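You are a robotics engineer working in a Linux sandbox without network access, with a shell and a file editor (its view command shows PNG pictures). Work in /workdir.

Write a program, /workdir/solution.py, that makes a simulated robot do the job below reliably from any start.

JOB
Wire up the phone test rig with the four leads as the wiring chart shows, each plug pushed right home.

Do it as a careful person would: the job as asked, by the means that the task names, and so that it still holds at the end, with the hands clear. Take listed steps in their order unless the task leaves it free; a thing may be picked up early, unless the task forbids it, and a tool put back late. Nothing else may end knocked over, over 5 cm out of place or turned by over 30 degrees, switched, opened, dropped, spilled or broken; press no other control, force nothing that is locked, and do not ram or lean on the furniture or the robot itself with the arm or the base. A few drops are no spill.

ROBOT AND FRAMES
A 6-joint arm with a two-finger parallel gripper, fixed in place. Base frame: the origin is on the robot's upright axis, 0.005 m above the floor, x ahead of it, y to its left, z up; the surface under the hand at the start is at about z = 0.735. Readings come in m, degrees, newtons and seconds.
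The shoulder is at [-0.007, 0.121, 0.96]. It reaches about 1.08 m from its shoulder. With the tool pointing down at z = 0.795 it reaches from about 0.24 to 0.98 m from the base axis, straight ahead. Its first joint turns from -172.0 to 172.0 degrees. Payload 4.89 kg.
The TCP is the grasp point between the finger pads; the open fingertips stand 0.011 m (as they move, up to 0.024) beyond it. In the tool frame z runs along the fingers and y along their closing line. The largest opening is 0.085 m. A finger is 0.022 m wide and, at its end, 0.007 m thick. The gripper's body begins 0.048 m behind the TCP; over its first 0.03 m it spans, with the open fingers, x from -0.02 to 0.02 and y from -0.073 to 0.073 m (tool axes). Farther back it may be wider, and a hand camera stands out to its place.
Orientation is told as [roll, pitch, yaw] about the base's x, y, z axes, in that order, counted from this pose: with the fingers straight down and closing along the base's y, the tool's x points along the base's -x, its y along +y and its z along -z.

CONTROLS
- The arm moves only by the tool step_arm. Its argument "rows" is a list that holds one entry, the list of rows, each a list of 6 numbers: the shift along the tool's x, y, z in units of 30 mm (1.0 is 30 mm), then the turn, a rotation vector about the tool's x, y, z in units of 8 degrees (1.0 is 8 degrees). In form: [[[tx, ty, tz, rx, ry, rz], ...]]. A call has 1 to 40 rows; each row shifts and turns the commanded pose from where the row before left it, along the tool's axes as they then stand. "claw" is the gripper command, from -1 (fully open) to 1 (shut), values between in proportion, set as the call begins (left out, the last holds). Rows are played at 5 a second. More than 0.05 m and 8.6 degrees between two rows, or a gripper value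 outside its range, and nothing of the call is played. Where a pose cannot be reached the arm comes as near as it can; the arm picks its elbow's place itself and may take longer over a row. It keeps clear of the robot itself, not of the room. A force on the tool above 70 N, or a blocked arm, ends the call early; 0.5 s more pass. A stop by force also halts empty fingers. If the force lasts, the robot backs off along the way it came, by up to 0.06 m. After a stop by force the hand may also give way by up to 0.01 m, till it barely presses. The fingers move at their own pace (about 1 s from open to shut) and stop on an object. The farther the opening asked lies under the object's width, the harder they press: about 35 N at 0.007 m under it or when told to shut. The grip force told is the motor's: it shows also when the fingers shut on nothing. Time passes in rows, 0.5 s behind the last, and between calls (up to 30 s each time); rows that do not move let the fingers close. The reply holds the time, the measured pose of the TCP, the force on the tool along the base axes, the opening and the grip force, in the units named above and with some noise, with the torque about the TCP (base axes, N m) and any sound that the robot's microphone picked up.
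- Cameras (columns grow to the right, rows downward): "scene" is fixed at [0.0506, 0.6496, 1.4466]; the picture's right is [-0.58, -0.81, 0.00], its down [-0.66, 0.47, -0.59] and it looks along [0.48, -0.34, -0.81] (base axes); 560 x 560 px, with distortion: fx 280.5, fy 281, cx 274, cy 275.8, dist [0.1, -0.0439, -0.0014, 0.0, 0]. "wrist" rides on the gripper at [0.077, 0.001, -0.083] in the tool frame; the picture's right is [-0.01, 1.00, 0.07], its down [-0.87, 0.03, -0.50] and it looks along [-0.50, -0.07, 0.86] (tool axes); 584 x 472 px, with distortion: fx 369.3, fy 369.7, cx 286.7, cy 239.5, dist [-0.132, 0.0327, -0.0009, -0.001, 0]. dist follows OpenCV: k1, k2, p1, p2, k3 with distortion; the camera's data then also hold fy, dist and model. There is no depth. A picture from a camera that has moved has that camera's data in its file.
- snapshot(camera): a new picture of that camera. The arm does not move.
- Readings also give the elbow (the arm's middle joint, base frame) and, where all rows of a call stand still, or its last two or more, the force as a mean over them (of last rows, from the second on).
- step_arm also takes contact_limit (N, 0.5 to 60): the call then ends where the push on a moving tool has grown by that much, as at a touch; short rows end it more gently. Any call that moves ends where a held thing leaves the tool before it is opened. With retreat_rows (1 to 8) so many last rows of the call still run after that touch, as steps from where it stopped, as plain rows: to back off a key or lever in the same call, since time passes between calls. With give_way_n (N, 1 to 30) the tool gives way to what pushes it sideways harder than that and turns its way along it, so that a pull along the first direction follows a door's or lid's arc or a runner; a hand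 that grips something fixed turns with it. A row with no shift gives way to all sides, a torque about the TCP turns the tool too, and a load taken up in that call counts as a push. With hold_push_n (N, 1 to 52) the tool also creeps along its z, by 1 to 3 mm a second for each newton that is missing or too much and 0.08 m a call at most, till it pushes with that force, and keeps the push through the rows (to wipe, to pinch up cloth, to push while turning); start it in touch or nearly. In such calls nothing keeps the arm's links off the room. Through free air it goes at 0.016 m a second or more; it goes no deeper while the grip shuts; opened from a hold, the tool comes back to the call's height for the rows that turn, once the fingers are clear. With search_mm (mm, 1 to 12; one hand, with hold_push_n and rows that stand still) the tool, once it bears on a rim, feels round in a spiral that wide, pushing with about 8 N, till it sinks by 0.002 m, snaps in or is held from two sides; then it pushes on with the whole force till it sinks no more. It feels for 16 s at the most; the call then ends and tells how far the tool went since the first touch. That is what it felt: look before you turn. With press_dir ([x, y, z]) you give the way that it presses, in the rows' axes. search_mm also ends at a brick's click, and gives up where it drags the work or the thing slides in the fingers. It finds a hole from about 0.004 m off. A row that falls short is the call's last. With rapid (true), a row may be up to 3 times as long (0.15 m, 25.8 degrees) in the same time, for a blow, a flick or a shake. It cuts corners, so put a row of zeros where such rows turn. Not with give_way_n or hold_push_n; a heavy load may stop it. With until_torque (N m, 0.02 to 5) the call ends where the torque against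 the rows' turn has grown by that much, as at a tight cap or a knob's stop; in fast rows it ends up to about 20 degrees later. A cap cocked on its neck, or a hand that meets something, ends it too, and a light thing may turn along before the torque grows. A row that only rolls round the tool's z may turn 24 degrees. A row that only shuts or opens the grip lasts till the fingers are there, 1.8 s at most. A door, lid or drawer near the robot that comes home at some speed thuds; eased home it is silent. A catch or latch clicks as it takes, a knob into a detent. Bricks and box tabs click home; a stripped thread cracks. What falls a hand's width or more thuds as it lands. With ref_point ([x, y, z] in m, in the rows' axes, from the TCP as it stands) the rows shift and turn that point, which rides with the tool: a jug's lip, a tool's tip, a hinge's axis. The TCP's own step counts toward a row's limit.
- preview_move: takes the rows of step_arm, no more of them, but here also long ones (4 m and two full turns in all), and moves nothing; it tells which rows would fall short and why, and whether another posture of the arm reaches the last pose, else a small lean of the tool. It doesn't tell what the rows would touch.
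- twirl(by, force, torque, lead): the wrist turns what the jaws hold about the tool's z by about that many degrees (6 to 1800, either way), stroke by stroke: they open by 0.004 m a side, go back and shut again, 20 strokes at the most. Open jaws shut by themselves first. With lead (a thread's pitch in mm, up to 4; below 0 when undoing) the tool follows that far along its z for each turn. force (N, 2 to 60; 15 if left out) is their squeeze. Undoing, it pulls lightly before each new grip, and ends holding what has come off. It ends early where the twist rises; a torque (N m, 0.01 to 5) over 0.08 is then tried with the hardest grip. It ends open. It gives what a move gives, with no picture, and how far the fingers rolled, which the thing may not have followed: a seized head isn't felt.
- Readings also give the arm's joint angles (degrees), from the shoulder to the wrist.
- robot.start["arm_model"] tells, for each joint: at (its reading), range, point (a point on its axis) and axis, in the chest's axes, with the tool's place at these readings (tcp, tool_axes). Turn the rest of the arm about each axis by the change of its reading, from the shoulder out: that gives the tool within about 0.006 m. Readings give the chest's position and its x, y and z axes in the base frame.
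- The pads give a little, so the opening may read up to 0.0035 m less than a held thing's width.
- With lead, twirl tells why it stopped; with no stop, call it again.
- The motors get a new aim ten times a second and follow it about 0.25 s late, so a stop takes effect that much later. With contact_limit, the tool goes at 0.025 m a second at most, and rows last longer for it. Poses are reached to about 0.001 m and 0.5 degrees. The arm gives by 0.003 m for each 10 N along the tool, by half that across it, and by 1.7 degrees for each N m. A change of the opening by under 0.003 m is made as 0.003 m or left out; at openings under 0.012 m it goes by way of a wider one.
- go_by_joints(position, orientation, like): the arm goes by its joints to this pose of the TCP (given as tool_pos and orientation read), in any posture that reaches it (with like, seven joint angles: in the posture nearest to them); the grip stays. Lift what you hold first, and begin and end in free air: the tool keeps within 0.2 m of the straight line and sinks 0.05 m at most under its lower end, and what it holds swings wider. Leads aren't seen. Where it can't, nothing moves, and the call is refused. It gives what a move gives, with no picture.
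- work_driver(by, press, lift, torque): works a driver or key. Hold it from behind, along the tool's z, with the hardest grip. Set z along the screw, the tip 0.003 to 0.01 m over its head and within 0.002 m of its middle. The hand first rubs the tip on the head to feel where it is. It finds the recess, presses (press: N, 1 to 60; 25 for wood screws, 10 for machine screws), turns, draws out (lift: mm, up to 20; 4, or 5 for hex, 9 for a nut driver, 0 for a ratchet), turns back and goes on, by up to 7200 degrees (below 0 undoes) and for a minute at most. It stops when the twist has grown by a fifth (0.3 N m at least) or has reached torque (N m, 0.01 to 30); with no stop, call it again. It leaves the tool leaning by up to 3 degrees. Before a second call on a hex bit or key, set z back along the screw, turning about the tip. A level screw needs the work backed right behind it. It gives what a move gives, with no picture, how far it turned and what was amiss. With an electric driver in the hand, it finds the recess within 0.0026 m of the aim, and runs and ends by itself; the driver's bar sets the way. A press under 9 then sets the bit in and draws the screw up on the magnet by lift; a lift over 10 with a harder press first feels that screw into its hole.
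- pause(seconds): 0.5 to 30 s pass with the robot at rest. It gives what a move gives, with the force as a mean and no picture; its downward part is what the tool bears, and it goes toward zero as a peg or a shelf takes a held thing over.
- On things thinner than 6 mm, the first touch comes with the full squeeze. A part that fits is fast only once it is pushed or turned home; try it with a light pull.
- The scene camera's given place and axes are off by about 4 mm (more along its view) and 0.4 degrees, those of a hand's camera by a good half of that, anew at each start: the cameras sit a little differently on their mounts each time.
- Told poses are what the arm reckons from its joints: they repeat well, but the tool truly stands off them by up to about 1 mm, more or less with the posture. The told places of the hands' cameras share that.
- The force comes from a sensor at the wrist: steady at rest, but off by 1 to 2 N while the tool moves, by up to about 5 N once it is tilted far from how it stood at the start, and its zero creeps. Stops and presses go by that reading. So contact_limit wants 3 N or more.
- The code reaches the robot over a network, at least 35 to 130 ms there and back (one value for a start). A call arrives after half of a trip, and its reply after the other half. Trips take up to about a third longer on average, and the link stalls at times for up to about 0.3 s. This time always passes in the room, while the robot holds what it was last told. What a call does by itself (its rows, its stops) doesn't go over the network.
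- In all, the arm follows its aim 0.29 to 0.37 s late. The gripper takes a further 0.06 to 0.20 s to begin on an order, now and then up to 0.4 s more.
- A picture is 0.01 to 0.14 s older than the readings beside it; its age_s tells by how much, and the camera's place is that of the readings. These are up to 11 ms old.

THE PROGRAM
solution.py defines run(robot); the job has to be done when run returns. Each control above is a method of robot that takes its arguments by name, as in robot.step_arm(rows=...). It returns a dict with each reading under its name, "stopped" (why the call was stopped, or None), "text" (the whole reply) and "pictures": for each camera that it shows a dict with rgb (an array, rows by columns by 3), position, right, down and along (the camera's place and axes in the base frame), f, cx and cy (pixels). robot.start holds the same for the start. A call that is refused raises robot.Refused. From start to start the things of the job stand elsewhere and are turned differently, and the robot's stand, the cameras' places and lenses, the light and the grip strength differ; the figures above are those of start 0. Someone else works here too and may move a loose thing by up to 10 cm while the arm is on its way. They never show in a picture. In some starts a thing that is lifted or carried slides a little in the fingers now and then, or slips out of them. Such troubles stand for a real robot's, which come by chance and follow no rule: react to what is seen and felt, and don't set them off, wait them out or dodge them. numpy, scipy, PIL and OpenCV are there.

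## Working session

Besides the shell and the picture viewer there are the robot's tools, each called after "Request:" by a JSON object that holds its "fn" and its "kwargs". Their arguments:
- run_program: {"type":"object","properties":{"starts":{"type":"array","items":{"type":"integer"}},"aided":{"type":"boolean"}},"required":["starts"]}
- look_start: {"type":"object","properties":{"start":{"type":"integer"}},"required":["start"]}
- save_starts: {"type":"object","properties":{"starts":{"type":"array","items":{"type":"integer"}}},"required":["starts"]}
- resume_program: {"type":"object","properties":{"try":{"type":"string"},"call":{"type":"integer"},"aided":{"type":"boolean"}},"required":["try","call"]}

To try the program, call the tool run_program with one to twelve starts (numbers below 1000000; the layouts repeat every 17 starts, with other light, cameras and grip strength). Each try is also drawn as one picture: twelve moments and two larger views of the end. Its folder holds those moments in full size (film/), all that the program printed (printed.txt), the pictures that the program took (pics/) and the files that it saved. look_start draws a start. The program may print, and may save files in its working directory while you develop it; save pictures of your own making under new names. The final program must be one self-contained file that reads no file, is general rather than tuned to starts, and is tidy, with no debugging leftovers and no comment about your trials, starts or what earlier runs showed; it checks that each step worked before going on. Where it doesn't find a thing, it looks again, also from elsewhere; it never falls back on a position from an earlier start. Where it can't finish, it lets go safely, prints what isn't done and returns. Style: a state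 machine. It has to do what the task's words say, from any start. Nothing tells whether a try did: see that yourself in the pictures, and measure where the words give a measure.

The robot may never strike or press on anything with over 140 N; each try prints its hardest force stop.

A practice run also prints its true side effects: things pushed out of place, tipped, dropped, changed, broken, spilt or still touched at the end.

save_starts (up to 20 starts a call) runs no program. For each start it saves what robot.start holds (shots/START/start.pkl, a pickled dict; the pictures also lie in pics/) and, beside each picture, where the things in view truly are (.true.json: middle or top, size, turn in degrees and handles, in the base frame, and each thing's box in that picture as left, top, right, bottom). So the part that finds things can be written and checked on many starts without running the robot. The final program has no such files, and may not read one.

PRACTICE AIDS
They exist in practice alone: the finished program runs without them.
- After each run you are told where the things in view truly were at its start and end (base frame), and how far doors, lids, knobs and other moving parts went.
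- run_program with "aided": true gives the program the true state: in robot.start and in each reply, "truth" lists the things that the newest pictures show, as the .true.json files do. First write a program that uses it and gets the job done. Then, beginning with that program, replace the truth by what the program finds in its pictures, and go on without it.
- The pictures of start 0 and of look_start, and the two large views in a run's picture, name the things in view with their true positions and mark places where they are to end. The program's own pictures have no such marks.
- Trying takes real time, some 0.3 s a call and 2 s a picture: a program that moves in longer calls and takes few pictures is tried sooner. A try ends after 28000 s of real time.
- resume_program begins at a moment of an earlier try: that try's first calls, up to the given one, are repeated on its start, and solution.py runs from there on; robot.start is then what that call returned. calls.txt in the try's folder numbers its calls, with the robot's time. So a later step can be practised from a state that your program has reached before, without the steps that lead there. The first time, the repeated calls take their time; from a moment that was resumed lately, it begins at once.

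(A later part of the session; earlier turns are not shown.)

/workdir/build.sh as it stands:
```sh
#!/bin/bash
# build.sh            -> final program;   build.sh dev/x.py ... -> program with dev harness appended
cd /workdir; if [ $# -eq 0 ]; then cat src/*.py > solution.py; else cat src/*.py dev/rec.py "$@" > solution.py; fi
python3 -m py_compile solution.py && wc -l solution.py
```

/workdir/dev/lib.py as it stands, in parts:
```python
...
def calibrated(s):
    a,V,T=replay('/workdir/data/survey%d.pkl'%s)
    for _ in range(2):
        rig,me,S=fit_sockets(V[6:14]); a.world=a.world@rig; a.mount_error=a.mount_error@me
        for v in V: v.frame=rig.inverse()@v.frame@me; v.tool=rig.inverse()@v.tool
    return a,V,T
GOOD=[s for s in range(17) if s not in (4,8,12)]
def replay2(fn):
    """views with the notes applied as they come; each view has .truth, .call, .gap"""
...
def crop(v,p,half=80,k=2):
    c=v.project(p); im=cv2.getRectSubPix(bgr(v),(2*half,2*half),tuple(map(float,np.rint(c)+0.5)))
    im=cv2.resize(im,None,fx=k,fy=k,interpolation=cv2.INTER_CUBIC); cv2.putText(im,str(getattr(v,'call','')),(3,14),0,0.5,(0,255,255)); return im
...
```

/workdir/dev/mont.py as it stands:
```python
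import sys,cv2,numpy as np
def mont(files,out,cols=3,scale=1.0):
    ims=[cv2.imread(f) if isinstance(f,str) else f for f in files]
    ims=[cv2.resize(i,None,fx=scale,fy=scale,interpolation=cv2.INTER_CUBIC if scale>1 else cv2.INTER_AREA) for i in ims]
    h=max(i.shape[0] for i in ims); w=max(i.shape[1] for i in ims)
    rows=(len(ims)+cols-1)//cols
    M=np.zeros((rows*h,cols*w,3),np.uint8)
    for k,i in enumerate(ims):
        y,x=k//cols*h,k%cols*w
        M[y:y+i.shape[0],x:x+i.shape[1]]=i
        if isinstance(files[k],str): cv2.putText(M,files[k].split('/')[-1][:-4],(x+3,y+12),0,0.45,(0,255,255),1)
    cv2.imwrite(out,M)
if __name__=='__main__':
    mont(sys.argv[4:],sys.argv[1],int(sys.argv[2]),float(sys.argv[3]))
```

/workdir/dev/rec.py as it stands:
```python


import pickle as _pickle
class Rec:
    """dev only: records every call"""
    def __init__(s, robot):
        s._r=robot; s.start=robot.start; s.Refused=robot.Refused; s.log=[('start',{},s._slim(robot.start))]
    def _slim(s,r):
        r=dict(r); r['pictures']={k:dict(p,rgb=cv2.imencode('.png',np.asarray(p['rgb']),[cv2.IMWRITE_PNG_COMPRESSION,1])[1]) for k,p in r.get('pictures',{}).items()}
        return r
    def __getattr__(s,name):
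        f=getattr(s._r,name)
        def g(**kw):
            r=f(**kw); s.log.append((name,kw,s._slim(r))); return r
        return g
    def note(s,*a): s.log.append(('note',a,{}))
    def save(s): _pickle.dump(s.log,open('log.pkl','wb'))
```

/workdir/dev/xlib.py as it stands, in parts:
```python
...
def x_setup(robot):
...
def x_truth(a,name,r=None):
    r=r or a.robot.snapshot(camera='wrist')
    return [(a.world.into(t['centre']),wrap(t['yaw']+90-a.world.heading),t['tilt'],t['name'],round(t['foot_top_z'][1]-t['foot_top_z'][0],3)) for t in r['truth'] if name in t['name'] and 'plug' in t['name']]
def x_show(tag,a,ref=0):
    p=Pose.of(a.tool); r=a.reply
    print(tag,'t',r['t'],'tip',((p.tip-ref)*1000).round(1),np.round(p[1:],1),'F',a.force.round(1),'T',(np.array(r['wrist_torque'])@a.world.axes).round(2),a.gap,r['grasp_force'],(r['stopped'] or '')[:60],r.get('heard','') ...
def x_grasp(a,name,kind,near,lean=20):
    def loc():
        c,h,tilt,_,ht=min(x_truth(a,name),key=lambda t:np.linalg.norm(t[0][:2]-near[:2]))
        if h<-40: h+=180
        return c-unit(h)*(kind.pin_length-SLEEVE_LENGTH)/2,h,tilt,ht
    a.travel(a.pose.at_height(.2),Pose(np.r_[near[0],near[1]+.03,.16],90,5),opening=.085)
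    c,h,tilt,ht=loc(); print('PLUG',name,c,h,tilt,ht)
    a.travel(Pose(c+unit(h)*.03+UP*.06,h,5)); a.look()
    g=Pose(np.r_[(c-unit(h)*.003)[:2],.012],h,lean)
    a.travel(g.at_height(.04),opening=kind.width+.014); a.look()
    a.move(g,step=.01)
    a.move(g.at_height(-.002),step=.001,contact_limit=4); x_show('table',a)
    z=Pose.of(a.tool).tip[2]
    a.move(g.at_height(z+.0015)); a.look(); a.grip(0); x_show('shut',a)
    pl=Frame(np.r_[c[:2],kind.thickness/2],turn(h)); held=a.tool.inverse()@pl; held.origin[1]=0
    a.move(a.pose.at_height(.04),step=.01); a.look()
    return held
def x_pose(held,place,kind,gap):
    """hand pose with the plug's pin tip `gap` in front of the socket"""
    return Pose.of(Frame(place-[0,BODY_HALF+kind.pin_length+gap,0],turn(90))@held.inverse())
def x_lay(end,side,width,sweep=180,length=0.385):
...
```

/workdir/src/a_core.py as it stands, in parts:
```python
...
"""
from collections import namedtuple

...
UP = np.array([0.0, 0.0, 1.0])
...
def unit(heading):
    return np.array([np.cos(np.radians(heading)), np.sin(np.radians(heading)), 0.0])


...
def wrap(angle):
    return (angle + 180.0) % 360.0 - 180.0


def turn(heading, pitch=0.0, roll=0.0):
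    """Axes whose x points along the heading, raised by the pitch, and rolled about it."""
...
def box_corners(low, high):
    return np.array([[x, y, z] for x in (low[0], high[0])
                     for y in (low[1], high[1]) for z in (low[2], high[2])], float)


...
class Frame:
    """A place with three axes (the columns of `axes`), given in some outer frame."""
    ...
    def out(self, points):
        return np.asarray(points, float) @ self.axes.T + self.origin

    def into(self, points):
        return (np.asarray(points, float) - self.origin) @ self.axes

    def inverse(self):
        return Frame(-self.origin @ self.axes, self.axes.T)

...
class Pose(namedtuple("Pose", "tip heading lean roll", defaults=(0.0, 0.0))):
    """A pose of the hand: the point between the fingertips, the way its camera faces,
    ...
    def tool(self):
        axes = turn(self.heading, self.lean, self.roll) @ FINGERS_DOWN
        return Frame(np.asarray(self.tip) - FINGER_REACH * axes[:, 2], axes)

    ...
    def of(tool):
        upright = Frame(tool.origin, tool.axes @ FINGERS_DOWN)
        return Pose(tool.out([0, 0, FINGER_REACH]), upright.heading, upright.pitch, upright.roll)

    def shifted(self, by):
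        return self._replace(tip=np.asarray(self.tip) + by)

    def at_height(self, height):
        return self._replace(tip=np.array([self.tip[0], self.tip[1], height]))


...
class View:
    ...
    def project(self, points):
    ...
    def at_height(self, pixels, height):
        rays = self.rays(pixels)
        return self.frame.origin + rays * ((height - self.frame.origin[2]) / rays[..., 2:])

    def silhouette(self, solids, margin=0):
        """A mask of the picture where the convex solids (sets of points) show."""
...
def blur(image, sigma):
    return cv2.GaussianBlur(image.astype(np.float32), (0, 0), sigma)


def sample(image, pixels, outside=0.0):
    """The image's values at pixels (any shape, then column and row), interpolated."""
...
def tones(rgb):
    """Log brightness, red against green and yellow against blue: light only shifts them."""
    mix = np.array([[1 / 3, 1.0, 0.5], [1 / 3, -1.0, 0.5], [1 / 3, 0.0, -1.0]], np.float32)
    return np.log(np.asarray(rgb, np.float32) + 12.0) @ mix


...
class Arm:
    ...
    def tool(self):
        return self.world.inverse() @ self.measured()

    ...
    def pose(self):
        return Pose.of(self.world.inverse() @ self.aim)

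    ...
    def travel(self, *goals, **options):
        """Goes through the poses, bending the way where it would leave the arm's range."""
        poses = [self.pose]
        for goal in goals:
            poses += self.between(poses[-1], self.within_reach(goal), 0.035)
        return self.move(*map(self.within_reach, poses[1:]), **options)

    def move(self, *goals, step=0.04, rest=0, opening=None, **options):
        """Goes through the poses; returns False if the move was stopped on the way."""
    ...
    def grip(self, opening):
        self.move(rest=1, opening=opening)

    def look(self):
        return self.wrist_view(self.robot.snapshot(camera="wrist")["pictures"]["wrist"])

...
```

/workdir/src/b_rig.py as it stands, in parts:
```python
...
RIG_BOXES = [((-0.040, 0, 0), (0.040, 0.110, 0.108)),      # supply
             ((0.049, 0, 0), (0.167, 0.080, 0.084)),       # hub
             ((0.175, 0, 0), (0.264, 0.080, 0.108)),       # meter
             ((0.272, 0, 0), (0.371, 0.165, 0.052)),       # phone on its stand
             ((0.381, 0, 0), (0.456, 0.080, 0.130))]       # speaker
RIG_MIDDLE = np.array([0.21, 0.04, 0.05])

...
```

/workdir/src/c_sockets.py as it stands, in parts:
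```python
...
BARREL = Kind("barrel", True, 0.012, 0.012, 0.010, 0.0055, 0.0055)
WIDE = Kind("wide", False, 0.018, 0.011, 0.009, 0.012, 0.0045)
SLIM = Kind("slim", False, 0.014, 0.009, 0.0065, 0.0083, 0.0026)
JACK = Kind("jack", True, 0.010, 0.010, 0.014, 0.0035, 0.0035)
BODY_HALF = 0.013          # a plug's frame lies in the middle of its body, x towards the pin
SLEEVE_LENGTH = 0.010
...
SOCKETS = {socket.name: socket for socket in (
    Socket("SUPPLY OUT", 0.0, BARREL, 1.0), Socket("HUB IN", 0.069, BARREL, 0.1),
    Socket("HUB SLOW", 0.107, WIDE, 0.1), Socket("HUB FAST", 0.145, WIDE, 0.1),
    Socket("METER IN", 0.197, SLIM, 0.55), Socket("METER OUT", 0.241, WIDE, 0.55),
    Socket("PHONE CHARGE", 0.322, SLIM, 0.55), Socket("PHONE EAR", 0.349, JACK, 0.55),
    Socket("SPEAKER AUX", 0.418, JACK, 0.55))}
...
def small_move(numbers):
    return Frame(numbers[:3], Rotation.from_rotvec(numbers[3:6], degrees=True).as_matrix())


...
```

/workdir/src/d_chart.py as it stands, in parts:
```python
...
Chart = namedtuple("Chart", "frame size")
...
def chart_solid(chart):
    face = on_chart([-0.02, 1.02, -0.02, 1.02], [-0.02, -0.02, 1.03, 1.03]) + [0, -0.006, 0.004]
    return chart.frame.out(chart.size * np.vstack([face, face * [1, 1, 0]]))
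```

View /workdir/v/a.png

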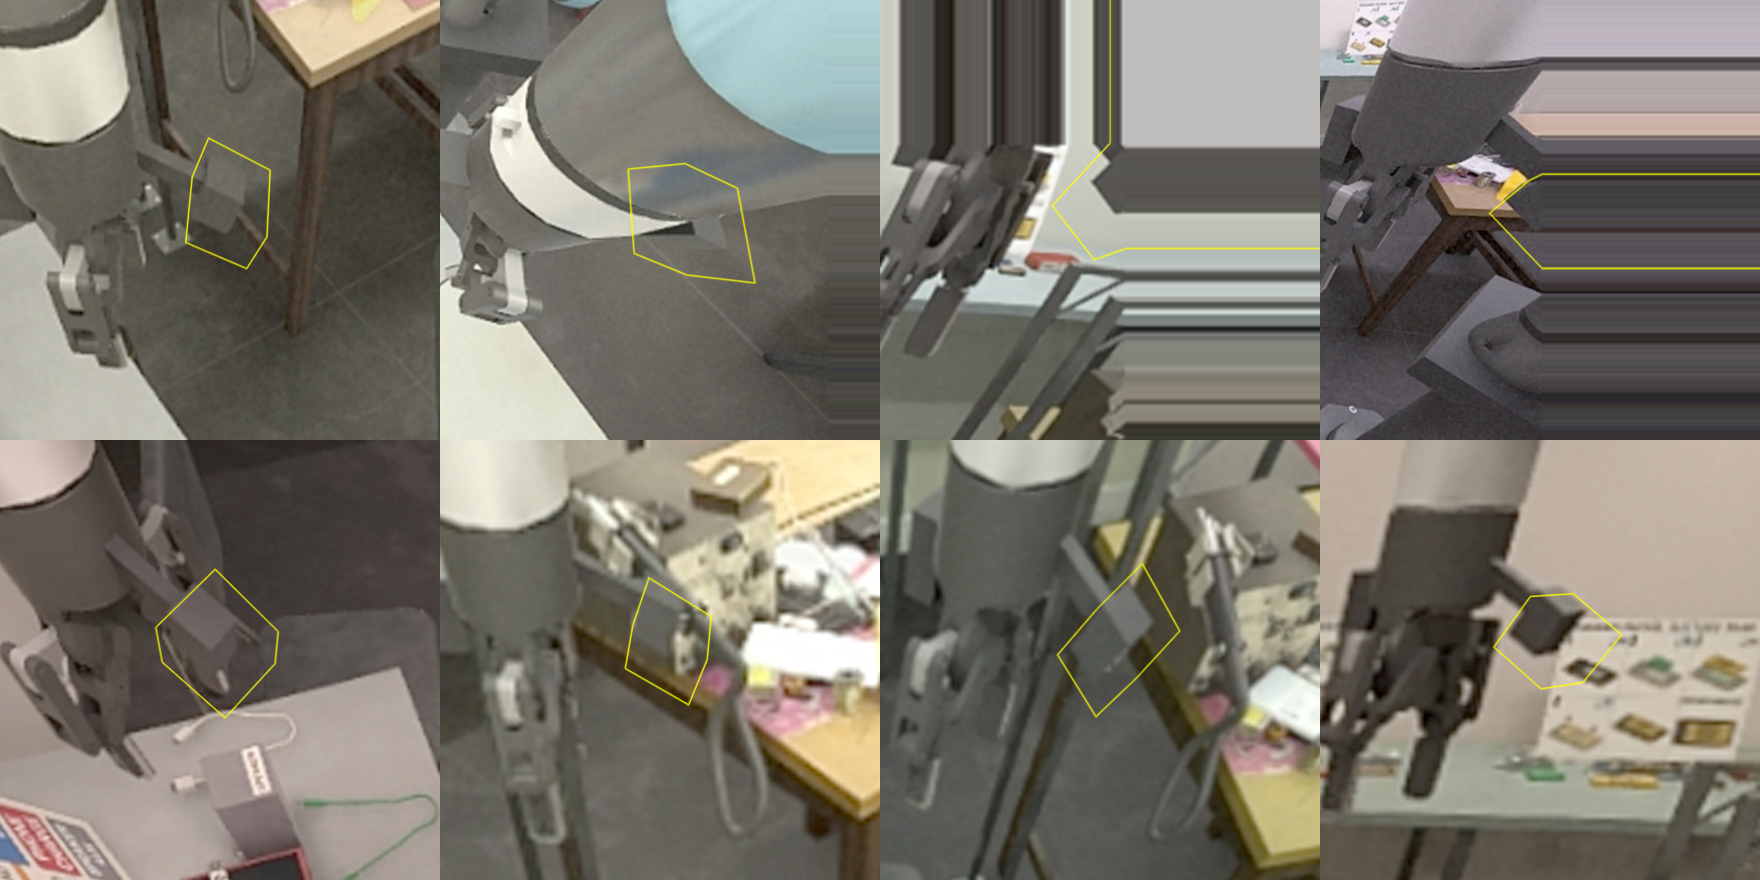

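```bash
cd /workdir && cat > src/e_leads.py <<'EOF'
# ---------------------------------------------------------------- leads in the pictures

WORK_AREA = ((-0.36, -0.26), (0.72, 0.40))
CABLE_RADIUS = 0.002
EDGE_CHANNELS = {"black": (-1 / 3, -1 / 3, -1 / 3), "white": (1 / 3, 1 / 3, 1 / 3),
                 "orange": (0.5, 0.0, -0.5), "green": (-1.0, 1.0, 0.0)}


def ramp(values, low, high):
    return np.clip((values - low) / (high - low), 0, 1)


class Sight:
    """A view of the table, with how much each pixel looks like each of the leads."""

    def __init__(self, view, solids):
        self.view = view
        self.open = view.clear & ~view.silhouette(solids, 3)
        scale = view.lens[0, 0] / view.frame.origin[2]
        colours = tones(blur(view.rgb, max(0.6, 0.0004 * scale)))
        light, red, yellow = np.moveaxis(colours - tones(self.background(0.07 * scale)), -1, 0)
        side = int(0.022 * scale) | 1
        square = np.ones((side, side), np.uint8)
        lighter = np.minimum(light, cv2.morphologyEx(colours[..., 0], cv2.MORPH_TOPHAT, square))
        darker = np.minimum(-light, cv2.morphologyEx(colours[..., 0], cv2.MORPH_BLACKHAT, square))
        grey = ramp(np.hypot(red, yellow), 0.32, 0.2)
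        self.likeness = {"black": ramp(darker, 0.28, 0.55) * grey,
                         "white": ramp(lighter, 0.08, 0.22) * grey,
                         "orange": ramp(yellow + red, 0.25, 0.65),
                         "green": ramp(-red, 0.12, 0.36)}

    def background(self, window):
        """The table's colour without the leads: a wide median over the open pixels."""
        rgb, weight = self.view.rgb[2::4, 2::4].astype(np.float32), self.open[2::4, 2::4].astype(np.float32)
        nearby = blur(rgb * weight[..., None], window / 16) / (blur(weight, window / 16)[..., None] + 1e-6)
        filled = np.where(weight[..., None] > 0, rgb, nearby).astype(np.uint8)
        return cv2.resize(cv2.medianBlur(filled, int(window / 4) | 1), self.open.shape[::-1])

    def weigh(self, points):
        """The points' pixels, and how well this view shows each: near and from above is best."""
        pixels = self.view.project(points)
        offsets = self.view.frame.origin - points
        density = offsets[..., 2] / np.linalg.norm(offsets, axis=-1) ** 3
        return pixels, (sample(self.open, pixels) > 0.99) * (density > 1.5) * density ** 2


def likeness_at(sights, colour, points):
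    """How much the points look like the lead in the sights that show them, and whether any does."""
    total, weights = 0.0, 0.0
    for sight in sights:
        pixels, weight = sight.weigh(points)
        total = total + weight * sample(sight.likeness[colour], pixels)
        weights = weights + weight
    return total / (weights + 1e-9), weights > 0


def table_grid(height, cell=0.0015):
    (u0, v0), (u1, v1) = WORK_AREA
    return np.stack(np.meshgrid(np.arange(u0, u1, cell), np.arange(v0, v1, cell), [height]), -1)[:, :, 0]


def plug_pattern(kind):
    """Points around a plug that lies flat, and weights: above zero where the lead's colour belongs."""
    def strip(weight, xs, ys, height):
        points = np.array([[x, side * y, height] for x in xs for y in ys for side in (-1, 1)])
        return np.c_[points, np.full(len(points), weight / len(points))]

    half, level = kind.width / 2, kind.thickness * (0.5 if kind.round else 0.8)
    along = np.linspace(-0.0115, 0.0115, 7)
    pattern = np.vstack([
        strip(0.45, along, [0.001, half - 0.0025], level), strip(0.25, along, [half - 0.0012], level),
        strip(0.3, [-0.016, -0.019, -0.022, -0.026, -0.03], [0.0006], kind.thickness / 2),
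        strip(-0.4, along, [half + 0.0018], level),
        strip(-0.2, [-0.018, -0.021], [0.0055], level),
        strip(-0.15, [0.0165], [kind.pin_width / 2 + 0.0015], level),
        strip(-0.25, BODY_HALF + kind.pin_length + np.array([0.002, 0.005]), [0.0008], kind.thickness / 2)])
    return pattern[:, :3], pattern[:, 3]


def pattern_scores(sights, colour, kind, origins, axes):
    """Scores of the plug's pattern for each of the axes at each of the origins."""
    places, weights = plug_pattern(kind)
    places = places - kind.thickness / 2 * UP
    points = np.asarray(origins)[:, None, None] + np.einsum("hij,nj->hni", axes, places)
    return likeness_at(sights, colour, points)[0] @ weights


def plug_guesses(sights, colour, kind, count=4):
    """Rough frames of the places that look most like such a plug lying on the table."""
    grid = table_grid(kind.thickness / 2)
    thick = blur(likeness_at(sights, colour, grid)[0], 2.2)
    spots = grid[thick > max(0.62, np.sort(thick, None)[-700])]
    headings = np.arange(0, 360, 7.5)
    if not len(spots):
        return []
    scores = pattern_scores(sights, colour, kind, spots, [turn(heading) for heading in headings])
    guesses = []
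    while len(guesses) < count and scores.max() > 0.4:
        spot, way = np.unravel_index(scores.argmax(), scores.shape)
        guesses.append(Frame(spots[spot], turn(headings[way])))
        near = np.abs(guesses[-1].into(spots)[:, :2]) < (0.014, 0.008)
        scores[np.ix_(near.all(1), np.abs(wrap(headings - headings[way])) < 50)] = 0
    return guesses


def ring(x, radius, count=24):
    angles = np.linspace(0, 2 * np.pi, count, endpoint=False)
    return np.c_[np.full(count, x), radius * np.cos(angles), radius * np.sin(angles)]


@functools.lru_cache(None)
def plug_shapes(kind):
    """The body, with its rounded edges, and the sleeve as convex sets of points."""
    rounding = 0.0012
    sweep = np.radians([0, 22.5, 45, 67.5, 90])
    ends = [(side * (BODY_HALF - rounding * (1 - np.sin(a))), rounding * np.cos(a)) for a in sweep for side in (-1, 1)]
    if kind.round:
        body = np.vstack([ring(x, kind.width / 2 - rounding + radius) for x, radius in ends])
    else:
        core = np.array([0, kind.width / 2 - rounding, kind.thickness / 2 - rounding])
        body = np.vstack([ring(x, radius + 1e-6) for x, radius in ends])
        body = body + np.sign(body) * core
    return body, np.vstack([ring(-BODY_HALF, 0.0036), ring(-BODY_HALF - SLEEVE_LENGTH, 0.0026)])


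def outline(view, frame, shape, count):
    """Evenly spaced points of a convex shape's outline in a view, their normals, and the outline itself."""
    pixels = view.project(frame.out(shape)).astype(np.float32)
    order = cv2.convexHull(pixels, returnPoints=False).ravel()
    loop = np.r_[order, order[0]]
    sides = np.diff(pixels[loop], axis=0)
    lengths = np.linalg.norm(sides, axis=1) + 1e-9
    marks = (np.arange(count) + 0.5) / count * lengths.sum()
    index = np.searchsorted(np.cumsum(lengths), marks)
    share = (1 - (np.cumsum(lengths)[index] - marks) / lengths[index])[:, None]
    normals = sides[index, ::-1] * [1, -1] / lengths[index, None]
    return shape[loop[index]] * (1 - share) + shape[loop[index + 1]] * share, normals, pixels[order]


def plug_outline(view, frame, kind):
    """Points of the plug's outline against the background (in the plug's frame), and their normals."""
    def outside(points, hull):
        return np.array([cv2.pointPolygonTest(hull, pixel.tolist(), True) < -1.0
                         for pixel in view.project(frame.out(points))])

    body, sleeve = plug_shapes(kind)
    cable = np.vstack([ring(-BODY_HALF - 0.005, CABLE_RADIUS), ring(-0.04, CABLE_RADIUS + 0.0005)])
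    body_points, body_normals, body_hull = outline(view, frame, body, 56)
    sleeve_points, sleeve_normals, sleeve_hull = outline(view, frame, sleeve, 14)
    cable_hull = outline(view, frame, cable, 1)[2]
    keep = np.r_[outside(body_points, sleeve_hull), outside(sleeve_points, body_hull)]
    points = np.vstack([body_points, sleeve_points])
    keep &= outside(points, cable_hull)
    return points[keep], np.vstack([body_normals, sleeve_normals])[keep]


def find_edges(view, colour, pixels, normals, reach):
    """How far along each normal the lead's colour ends (in pixels), and how clear that edge is."""
    steps = np.arange(-np.ceil(reach) - 1.5, np.ceil(reach) + 1.6, 0.5)
    beside = np.array([-1.0, 0.0, 1.0])[:, None, None, None] * (normals[:, ::-1] * [1, -1])[:, None]
    profiles = sample(view.rgb, pixels[:, None] + steps[:, None] * normals[:, None] + beside).mean(0)
    falls = -ndimage.gaussian_filter1d(profiles @ EDGE_CHANNELS[colour], 1.4, order=1, mode="nearest")
    best = 1 + np.argmax((falls * np.exp(-0.5 * (steps / reach) ** 2))[:, 1:-1], axis=1)
    before, peak, after = (falls[np.arange(len(best)), best + k] for k in (-1, 0, 1))
    between = np.clip((before - after) / np.minimum(2 * (before - 2 * peak + after), -1e-6), -1, 1)
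    return steps[best] + 0.5 * between, ramp(peak, 0.8, max(2.5, 0.5 * np.percentile(peak, 75)))


def fit_plug(views, masks, colour, kind, guess, spread, reaches=(0.003, 0.002, 0.0012, 0.0008, 0.0008)):
    """Fits the plug's outline to the edges in the views (where their masks allow).

    The spread tells how far the guess may be off: along, then about, the plug's axes.
    Returns the frame and the share of the outline that lies on an edge.
    """
    x, agreement = np.zeros(6), 0.0
    for reach in reaches:
        frame = guess @ small_move(x * spread)
        rows, misses, weights = [], [], []
        for view, mask in zip(views, masks):
            points, normals = plug_outline(view, frame, kind)
            pixels = view.project(frame.out(points))
            shown = sample(mask, pixels) > 0.99
            if shown.sum() < 8:
                continue
            points, normals, pixels = points[shown], normals[shown], pixels[shown]
            scale = view.lens[0, 0] / view.frame.into(frame.origin)[2]
            offsets, clarity = find_edges(view, colour, pixels, normals, max(reach * scale, 1.5))
            moved = [view.project((guess @ small_move((x + 0.05 * e) * spread)).out(points)) for e in np.eye(6)]
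            noise = 0.4 + 0.0001 * scale
            rows.append(((np.array(moved) - pixels) * normals).sum(-1).T / 0.05 / noise)
            misses.append(offsets / noise)
            weights.append(clarity)
        if not rows:
            return guess, 0.0
        rows, misses, clarity = np.vstack(rows), np.concatenate(misses), np.concatenate(weights)
        step = np.zeros(6)
        for softness in (reach / 0.0006, reach / 0.0008, 1.0):
            weight = 0.3 * clarity / (1 + ((misses - rows @ step) / softness) ** 2)
            step = np.linalg.solve(rows.T @ (weight[:, None] * rows) + np.eye(6), rows.T @ (weight * misses) - x)
        x = x + step
        agreement = float(np.mean(clarity * np.exp(-0.5 * (misses - rows @ step) ** 2)))
    return guess @ small_move(x * spread), agreement


Plug = namedtuple("Plug", "colour kind frame score")
LYING_SPREAD = np.array([0.004, 0.004, 0.003, 12.0, 5.0, 12.0])


def refit(sights, plug):
    """The plug as it fits these sights."""
    spread = LYING_SPREAD * [1, 1, 1, 0.01 if plug.kind.round else 1, 1, 1]
    frame, agreement = fit_plug([sight.view for sight in sights], [sight.open for sight in sights],
                                plug.colour, plug.kind, plug.frame, spread)
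    pattern = pattern_scores(sights, plug.colour, plug.kind, [frame.origin], [frame.axes]).item()
    return plug._replace(frame=frame, score=(agreement + pattern) / 2)


def find_plugs(sights, colour, kinds):
    """The lead's plugs of the given kinds that lie in these sights, the clearest first."""
    fitted = [refit(sights, Plug(colour, kind, guess, 0.0))
              for kind in set(kinds) for guess in plug_guesses(sights, colour, kind)]
    wanted, plugs = list(kinds), []
    for plug in sorted(fitted, key=lambda plug: -plug.score):
        apart = all((np.abs(other.frame.into(plug.frame.origin)[:2]) > (0.02, 0.008)).any() for other in plugs)
        if plug.score > 0.45 and apart and plug.kind in wanted:
            wanted.remove(plug.kind)
            plugs.append(plug)
    return plugs


EOF
python3 - <<'EOF'
s=open('/workdir/src/a_core.py').read()
s=s.replace("from collections import namedtuple","import functools\nfrom collections import namedtuple")
open('/workdir/src/a_core.py','w').write(s)
s=open('/workdir/src/b_rig.py').read()
s=s.replace("RIG_MIDDLE = np","""RIG_FEET = [(((u0 + u1) / 2 - 0.014, v1, 0), ((u0 + u1) / 2 + 0.014, v1 + 0.026, 0.004))
            for (u0, _, _), (u1, v1, _) in RIG_BOXES]
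RIG_MIDDLE = np""")
open('/workdir/src/b_rig.py','w').write(s)
EOF
cat >> dev/lib.py <<'EOF'
KINDS={'black':(BARREL,BARREL),'orange':(WIDE,SLIM),'white':(WIDE,SLIM),'green':(JACK,JACK)}
KN={k.name:k for k in (BARREL,WIDE,SLIM,JACK)}
def perr(a,p,T):
    c=[t for t in T if p.colour in t['name'] and 'plug' in t['name']]
    if not c: return None
    mid=p.frame.out([(p.kind.pin_length-SLEEVE_LENGTH)/2,0,0])
    t=min(c,key=lambda t:np.linalg.norm(a.world.into(t['centre'])-mid))
    e=(mid-a.world.into(t['centre']))@turn(p.frame.heading)*1000
    return np.r_[e,wrap(p.frame.heading-(t['yaw']+90-a.world.heading)),p.frame.pitch-(t['tilt']-90),p.frame.roll], p.kind.name in t['name']
def draw_plug(im,v,p,col=(0,255,255),k=1,off=0):
    for sh in plug_shapes(p.kind):
        cv2.polylines(im,[cv2.convexHull(np.rint(((v.project(p.frame.out(sh))-off+0.5)*k-0.5)*8).astype(np.int32))],True,col,1,cv2.LINE_AA,3)
def pcrop(v,p,half=50,k=3,txt=''):
    c=np.rint(v.project(p.frame.origin)); im=crop(v,p.frame.origin,half,k); draw_plug(im,v,p,k=k,off=c-half+1)
    cv2.putText(im,txt,(3,im.shape[0]-5),0,0.45,(255,0,255)); return im
EOF
cat > dev/t_det.py <<'EOF'
from lib import *
import time
for s in GOOD:
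    a,V,T=calibrated(s); t0=time.time()
    t=[t for t in T if 'chart' in t['name']][0]; F=a.world.inverse()@Frame(t['centre'],turn(t['yaw'])); W,Dp,H=t['size']
    ch=Chart(Frame(F.out([0,-Dp/2,-H/2])*[1,1,0],F.axes),W/.42)
    solids=[box_corners(*b) for b in RIG_BOXES+RIG_FEET]+[chart_solid(ch)]
    S=[Sight(v,solids) for v in V[:6]]; out=''
    for col,k in KINDS.items():
        ps=find_plugs(S,col,k); out+=' | '
        for p in ps:
            e,ok=perr(a,p,T); good=ok and np.abs(e[:2]).max()<4 and abs(e[3])<10
            out+='%.2f%s '%(p.score,'' if good else ' BAD(%s %s %s %s)'%(p.kind.name,ok,p.frame.origin[:2].round(2),e[:4].round()))
        if len(ps)<2: out+='MISSING'
    print(s,'%.1fs'%(time.time()-t0),out)
EOF
python3 dev/t_det.py
```

```text
0 5.9s  | 0.93 0.93  | 0.91 0.82  | 0.75 0.74  | 0.79 0.75 
1 5.1s  | 0.80 0.80  | 0.77 0.73  | 0.77 0.76  | 0.88 0.86 
2 6.2s  | 0.93 0.88  | 0.83 0.78  | 0.85 0.68  | 0.76 0.67 
3 4.6s  | 0.96 0.95  | 0.78 0.68  | 0.76 0.75  | 0.64 0.62 BAD(jack True [ 0.48 -0.05] [-5. -1.  2.  0.]) 
5 4.3s  | 0.93 0.69  | 0.77 0.77  | 0.80 0.80  | 0.82 0.79 
6 5.8s  | 0.95 0.91  | 0.83 0.80  | 0.82 0.81  | 0.88 0.87 
7 4.9s  | 0.90 0.89  | 0.79 0.73  | 0.62 0.57  | 0.86 0.85 
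9 6.4s  | 0.91 0.90  | 0.84 0.72  | 0.90 0.72  | 0.83 0.83 
10 5.4s  | 0.89 0.84  | 0.84 0.79  | 0.87 0.78  | 0.85 0.79 
11 5.6s  | 0.85 0.80  | 0.71 0.68  | 0.72 0.58  | 0.82 0.64 BAD(jack True [0.53 0.02] [-11.   0.   1.   2.]) 
13 5.5s  | 0.88 0.79  | 0.80 0.78  | 0.83 0.74  | 0.78 0.74 
14 6.9s  | 0.87 0.73  | 0.74 0.68  | 0.76 0.56  | 0.83 0.79 
15 6.6s  | 0.93 0.87  | 0.81 0.81  | 0.76 0.75  | 0.86 0.85 
16 6.1s  | 0.87 0.83  | 0.79 0.75  | 0.78 0.67  | 0.82 0.82 
```

```bash
cd /workdir && ls src
cat > dev/t0.py <<'EOF'
from lib import *
a,V=replay2('runs/008_start3/log.pkl')
solids=[box_corners(*b) for b in RIG_BOXES+RIG_FEET]
print([(v.call,round(v.gap,3),round(v.frame.origin[2],2)) for v in V if v.call>20])
byc={v.call:v for v in V}
ims=[]
def seq(col,kind,calls):
    vs=[v for v in V if calls[0]<=v.call<=calls[1]]
    S=[Sight(v,solids) for v in vs]
    ps=find_plugs(S[:3],col,[kind]*2); p=min(ps,key=lambda p:np.linalg.norm(p.frame.origin-vs[-1].tool.origin))
    print(col,kind.name,p.score,perr(a,p,vs[0].truth))
    for v in vs[1:4]: ims.append(pcrop(v,p,50,4))
seq('black',BARREL,(60,68)); seq('orange',WIDE,(96,104)); seq('orange',SLIM,(135,143))
last=[v.call for v in V if 395<v.t<410]; seq('green',JACK,(last[0],last[-1]))
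mont([ims[i+3*j] for i in range(3) for j in range(4)],'v/a.png',4)
EOF
python3 dev/t0.py
```

```text
a_core.py
b_rig.py
c_sockets.py
d_chart.py
e_leads.py
[(21, 0.085, np.float64(0.26)), (23, 0.085, np.float64(0.16)), (25, 0.026, np.float64(0.11)), (29, 0.026, np.float64(0.08)), (32, 0.012, np.float64(0.11)), (38, 0.012, np.float64(0.11)), (54, 0.012, np.float64(0.11)), (58, 0.019, np.float64(0.15)), (60, 0.085, np.float64(0.26)), (62, 0.085, np.float64(0.16)), (64, 0.026, np.float64(0.11)), (68, 0.026, np.float64(0.08)), (71, 0.012, np.float64(0.11)), (74, 0.012, np.float64(0.11)), (90, 0.012, np.float64(0.11)), (94, 0.019, np.float64(0.15)), (96, 0.085, np.float64(0.26)), (98, 0.085, np.float64(0.16)), (100, 0.032, np.float64(0.11)), (104, 0.032, np.float64(0.08)), (107, 0.018, np.float64(0.11)), (113, 0.018, np.float64(0.11)), (129, 0.018, np.float64(0.11)), (133, 0.025, np.float64(0.15)), (135, 0.085, np.float64(0.26)), (137, 0.085, np.float64(0.16)), (139, 0.028, np.float64(0.11)), (143, 0.028, np.float64(0.08)), (146, 0.014, np.float64(0.11)), (149, 0.014, np.float64(0.11)), (165, 0.014, np.float64(0.11)), (169, 0.021, np.float64(0.15)), (171, 0.085, np.float64(0.26)), (173, 0.085, np.float64(0.16)), (175, 0.043, np.float64(0.15)), (179, 0.067, np.float64(0.15)), (182, 0.0, np.float64(0.13)), (188, 0.0, np.float64(0.18)), (200, 0.0, np.float64(0.18)), (204, 0.025, np.float64(0.22)), (206, 0.085, np.float64(0.26)), (208, 0.086, np.float64(0.21)), (210, 0.028, np.float64(0.11)), (214, 0.028, np.float64(0.08)), (217, 0.014, np.float64(0.11)), (220, 0.014, np.float64(0.11)), (236, 0.014, np.float64(0.11)), (240, 0.02, np.float64(0.14)), (242, 0.085, np.float64(0.26)), (244, 0.085, np.float64(0.16)), (246, 0.025, np.float64(0.11)), (250, 0.025, np.float64(0.08)), (253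, 0.0, np.float64(0.11)), (259, 0.0, np.float64(0.12)), (275, 0.0, np.float64(0.12)), (279, 0.017, np.float64(0.16)), (281, 0.085, np.float64(0.26)), (283, 0.085, np.float64(0.16)), (285, 0.024, np.float64(0.11)), (289, 0.024, np.float64(0.09)), (292, 0.0, np.float64(0.11)), (295, 0.0, np.float64(0.12)), (311, 0.0, np.float64(0.12)), (315, 0.017, np.float64(0.16)), (317, 0.085, np.float64(0.3))]
black barrel 0.7657628673143562 (array([ 0.9571,  0.4916, -2.901 , -0.4131,  4.1379, -0.1124]), True)
orange wide 0.7890973813211257 (array([-1.3395, -0.7289, -1.977 ,  0.1768, -1.4245,  2.3528]), True)
orange slim 0.7123746074191594 (array([ 0.5388, -0.9948, -2.9695, -0.8175,  0.5184, -6.5037]), True)
green jack 0.7810038381103961 (array([-1.2789, -1.3825, -3.219 , -0.702 , -1.4863, -0.0678]), True)
```

View /workdir/v/a.png

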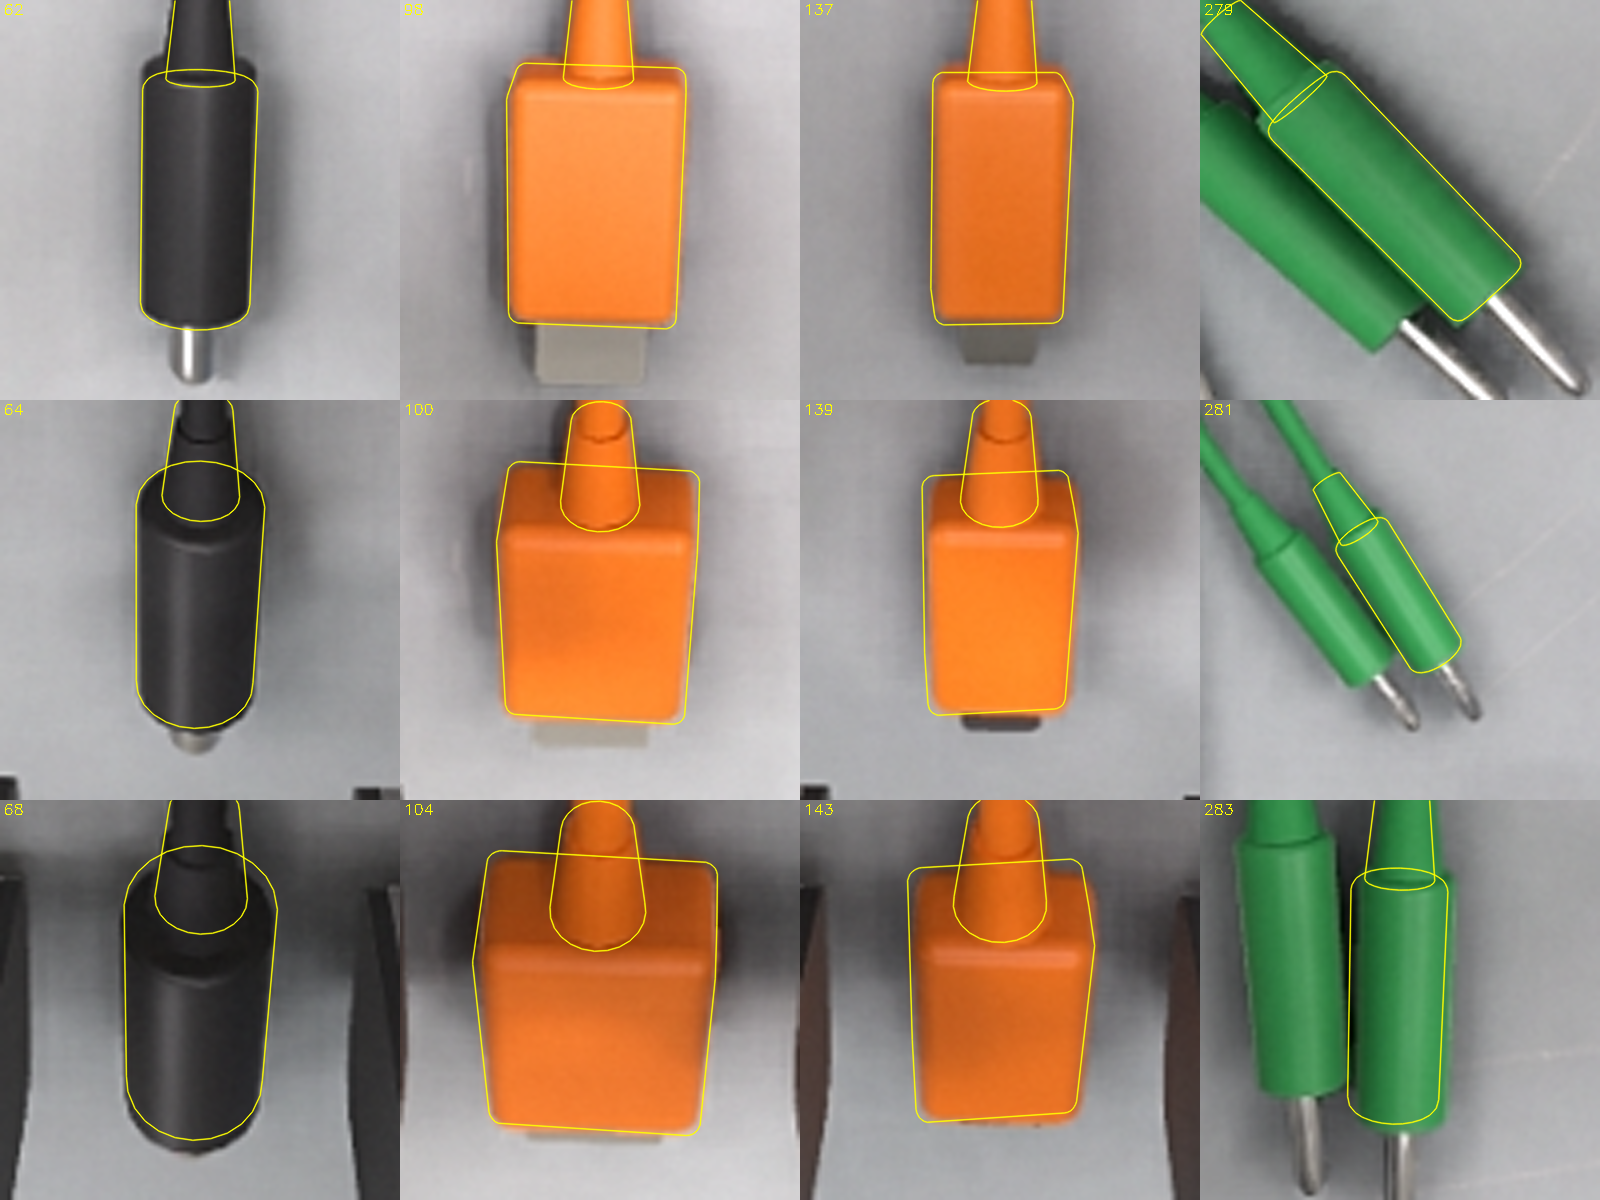

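```bash
cd /workdir && python3 - <<'EOF'
s=open('/workdir/dev/xlib.py').read()
s=s.replace("a.travel(Pose(c+unit(h)*.03+UP*.06,h,5)); a.look()","a.travel(Pose(c+unit(h)*.01+UP*.12,h,0),opening=.04,rest=2); a.look(); a.travel(Pose(c+unit(h)*.01+UP*.06,h,5)); a.look()")
open('/workdir/dev/xlib.py','w').write(s)
EOF
cat > dev/x4.py <<'EOF'
def probe(a,held,place,kind,du,dw):
    pl=place+[du,0,dw]; p0=x_pose(held,pl,kind,0)
    a.move(x_pose(held,pl,kind,0.003),step=.004,rest=3); f0=a.force
    a.move(x_pose(held,pl,kind,-0.0035),step=.001,rest=3)
    t=(Pose.of(a.tool).tip-p0.tip)*1000
    s='(%+.1f %+.1f) d=%.1f F=%s'%(du*1000,dw*1000,t[1],(a.force-f0).round().astype(int).tolist())
    a.move(x_pose(held,pl,kind,0.003),step=.002); return s
def test(a,held,place,kind,col):
    a.move(x_pose(held,place,kind,0.06),step=.01); a.look(); a.move(x_pose(held,place,kind,0.012),step=.01); a.look()
    print('KIND',kind.name,a.reply['grasp_force'],[(t[2]) for t in x_truth(a,col) if t[0][2]>.03])
    print(' ','; '.join(probe(a,held,place,kind,0,d/1000) for d in (0,1,-1,2,-2,3,-3)))
    print(' ','; '.join(probe(a,held,place,kind,d/1000,0) for d in (1,-1,2,-2,3,-3)),[(t[2]) for t in x_truth(a,col) if t[0][2]>.03])
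    for du,dw in ((0,4),(2,-4)):
        pl=place+np.array([du,0,dw])/1000; p0=x_pose(held,place,kind,0)
        a.move(x_pose(held,place,kind,0.004),x_pose(held,pl,kind,0.002),step=.002)
        a.move(rest=5,hold_push_n=12,search_mm=5,press_dir=held.axes[:,0].tolist()); x_show('  search',a,p0.tip)
        print('   ',[((t[0]-place).round(4),round(t[1]),t[2]) for t in x_truth(a,col) if abs(t[0][0]-place[0])<.01 and t[0][2]>.03])
        a.move(a.pose.shifted([0,-kind.pin_length-.004,0]),step=.002)
    a.move(x_pose(held,place,kind,0.003),x_pose(held,place,kind,-kind.pin_length-.006),step=.001,rest=3); x_show('  home',a,p0.tip)
    a.move(Pose.of(a.tool)._replace(heading=90,lean=p0.lean,roll=0),rest=2); a.grip(kind.width+.007); a.move(a.pose.shifted([0,-.015,.04]),step=.01)
def go(robot):
    a,S=x_setup(robot)
    for col,near,ends in (('green',(.32,-.04),('PHONE EAR',)),('black',(-.2,.18),('SUPPLY OUT',)),('orange',(-.12,.1),('HUB FAST','METER IN'))):
        k1=SOCKETS[ends[0]].kind
        held=x_grasp(a,col+' '+k1.name,k1,np.array(near),14)
        path=x_lay(x_pose(held,S[ends[0]],k1,0.02),-1 if col=='black' else 1,0.07)
        if col!='green':
            a.travel(a.pose.at_height(.47),step=.02); a.travel(path[0].at_height(.47),path[0].shifted(.01*UP),rest=8); a.travel(*path)
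        test(a,held,S[ends[0]],k1,col)
        if len(ends)>1:
            held=x_grasp(a,col+' slim',SLIM,S[ends[0]]+[.11,-.1,0],14); test(a,held,S[ends[1]],SLIM,col)
    a.travel(a.pose.at_height(.2))
EOF
./build.sh dev/xlib.py dev/x4.py
```

```text
976 solution.py
```

Request:
{"fn": "run_program", "kwargs": {"starts": [9,10], "aided": true}}

```text
start 9: the program ran to its end; ended at 598 s after 316 calls; force stops 0; side effects: none; picture: runs/012_start9/film.png
truly, at the start (base frame, m): black lead middle [0.437, 0.598, 0.752]; black barrel plug middle [0.459, 0.688, 0.755], turned -26.0 degrees; black barrel plug middle [0.522, 0.679, 0.755], turned -42.0 degrees; orange lead middle [0.436, 0.477, 0.751]; orange wide plug middle [0.468, 0.571, 0.754], turned -38.0 degrees; orange slim plug middle [0.519, 0.551, 0.753], turned -37.0 degrees; white lead middle [0.823, -0.13, 0.75]; white wide plug middle [0.802, -0.026, 0.754], turned -6.0 degrees; white slim plug middle [0.875, -0.033, 0.753], turned -20.0 degrees; green lead middle [0.61, 0.08, 0.751]; green jack plug middle [0.675, 0.162, 0.754], turned -55.0 degrees; green jack plug middle [0.712, 0.128, 0.754], turned -55.0 degrees
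truly, at the end (base frame, m): black lead middle [0.371, 0.365, 0.759]; black barrel plug middle [0.355, 0.466, 0.755], turned -17.0 degrees; black barrel plug middle [0.48, 0.433, 0.788], turned -50.0 degrees; orange lead middle [0.514, 0.241, 0.769]; orange wide plug middle [0.574, 0.324, 0.789], turned -49.0 degrees; orange slim plug middle [0.607, 0.283, 0.789], turned -49.0 degrees; white lead middle [0.823, -0.13, 0.75]; green lead middle [0.633, 0.089, 0.762]; green jack plug middle [0.71, 0.171, 0.789], turned -49.0 degrees; green jack plug middle [0.728, 0.127, 0.754], turned -51.0 degrees; cotton bud pot middle [0.92, 0.287, 0.796], turned -145.0 degrees; wiring chart middle [0.808, 0.606, 0.874], turned -58.0 degrees

start 10: the program ran to its end; ended at 633 s after 316 calls; force stops 0; side effects: none; picture: runs/012_start10/film.png
truly, at the start (base frame, m): black lead middle [0.331, 0.646, 0.746]; black barrel plug middle [0.322, 0.756, 0.748], turned -12.0 degrees; black barrel plug middle [0.393, 0.734, 0.748], turned -1.0 degrees; orange lead middle [0.254, 0.59, 0.744]; orange wide plug middle [0.355, 0.66, 0.747], turned -57.0 degrees; orange slim plug middle [0.347, 0.549, 0.746], turned -91.0 degrees; white lead middle [0.815, 0.083, 0.744]; white wide plug middle [0.842, 0.2, 0.747], turned -41.0 degrees; white slim plug middle [0.895, 0.13, 0.746], turned -10.0 degrees; green lead middle [0.552, 0.091, 0.744]; green jack plug middle [0.557, 0.214, 0.747], turned -18.0 degrees; green jack plug middle [0.669, 0.128, 0.747], turned -58.0 degrees; wiring chart middle [0.763, 0.483, 0.87], turned -21.0 degrees
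truly, at the end (base frame, m): black lead middle [0.285, 0.354, 0.751]; black barrel plug middle [0.336, 0.441, 0.78], turned -40.0 degrees; black barrel plug middle [0.207, 0.418, 0.748], turned 70.0 degrees; orange lead middle [0.399, 0.247, 0.754]; orange wide plug middle [0.444, 0.334, 0.749], turned -50.0 degrees; orange slim plug middle [0.484, 0.31, 0.78], turned -41.0 degrees; white lead middle [0.815, 0.083, 0.744]; white wide plug middle [0.842, 0.2, 0.747], turned -41.0 degrees; white slim plug middle [0.895, 0.13, 0.746], turned -10.0 degrees; green lead middle [0.544, 0.113, 0.755]; green jack plug middle [0.601, 0.214, 0.782], turned -41.0 degrees; wiring chart middle [0.763, 0.483, 0.87], turned -21.0 degrees
```

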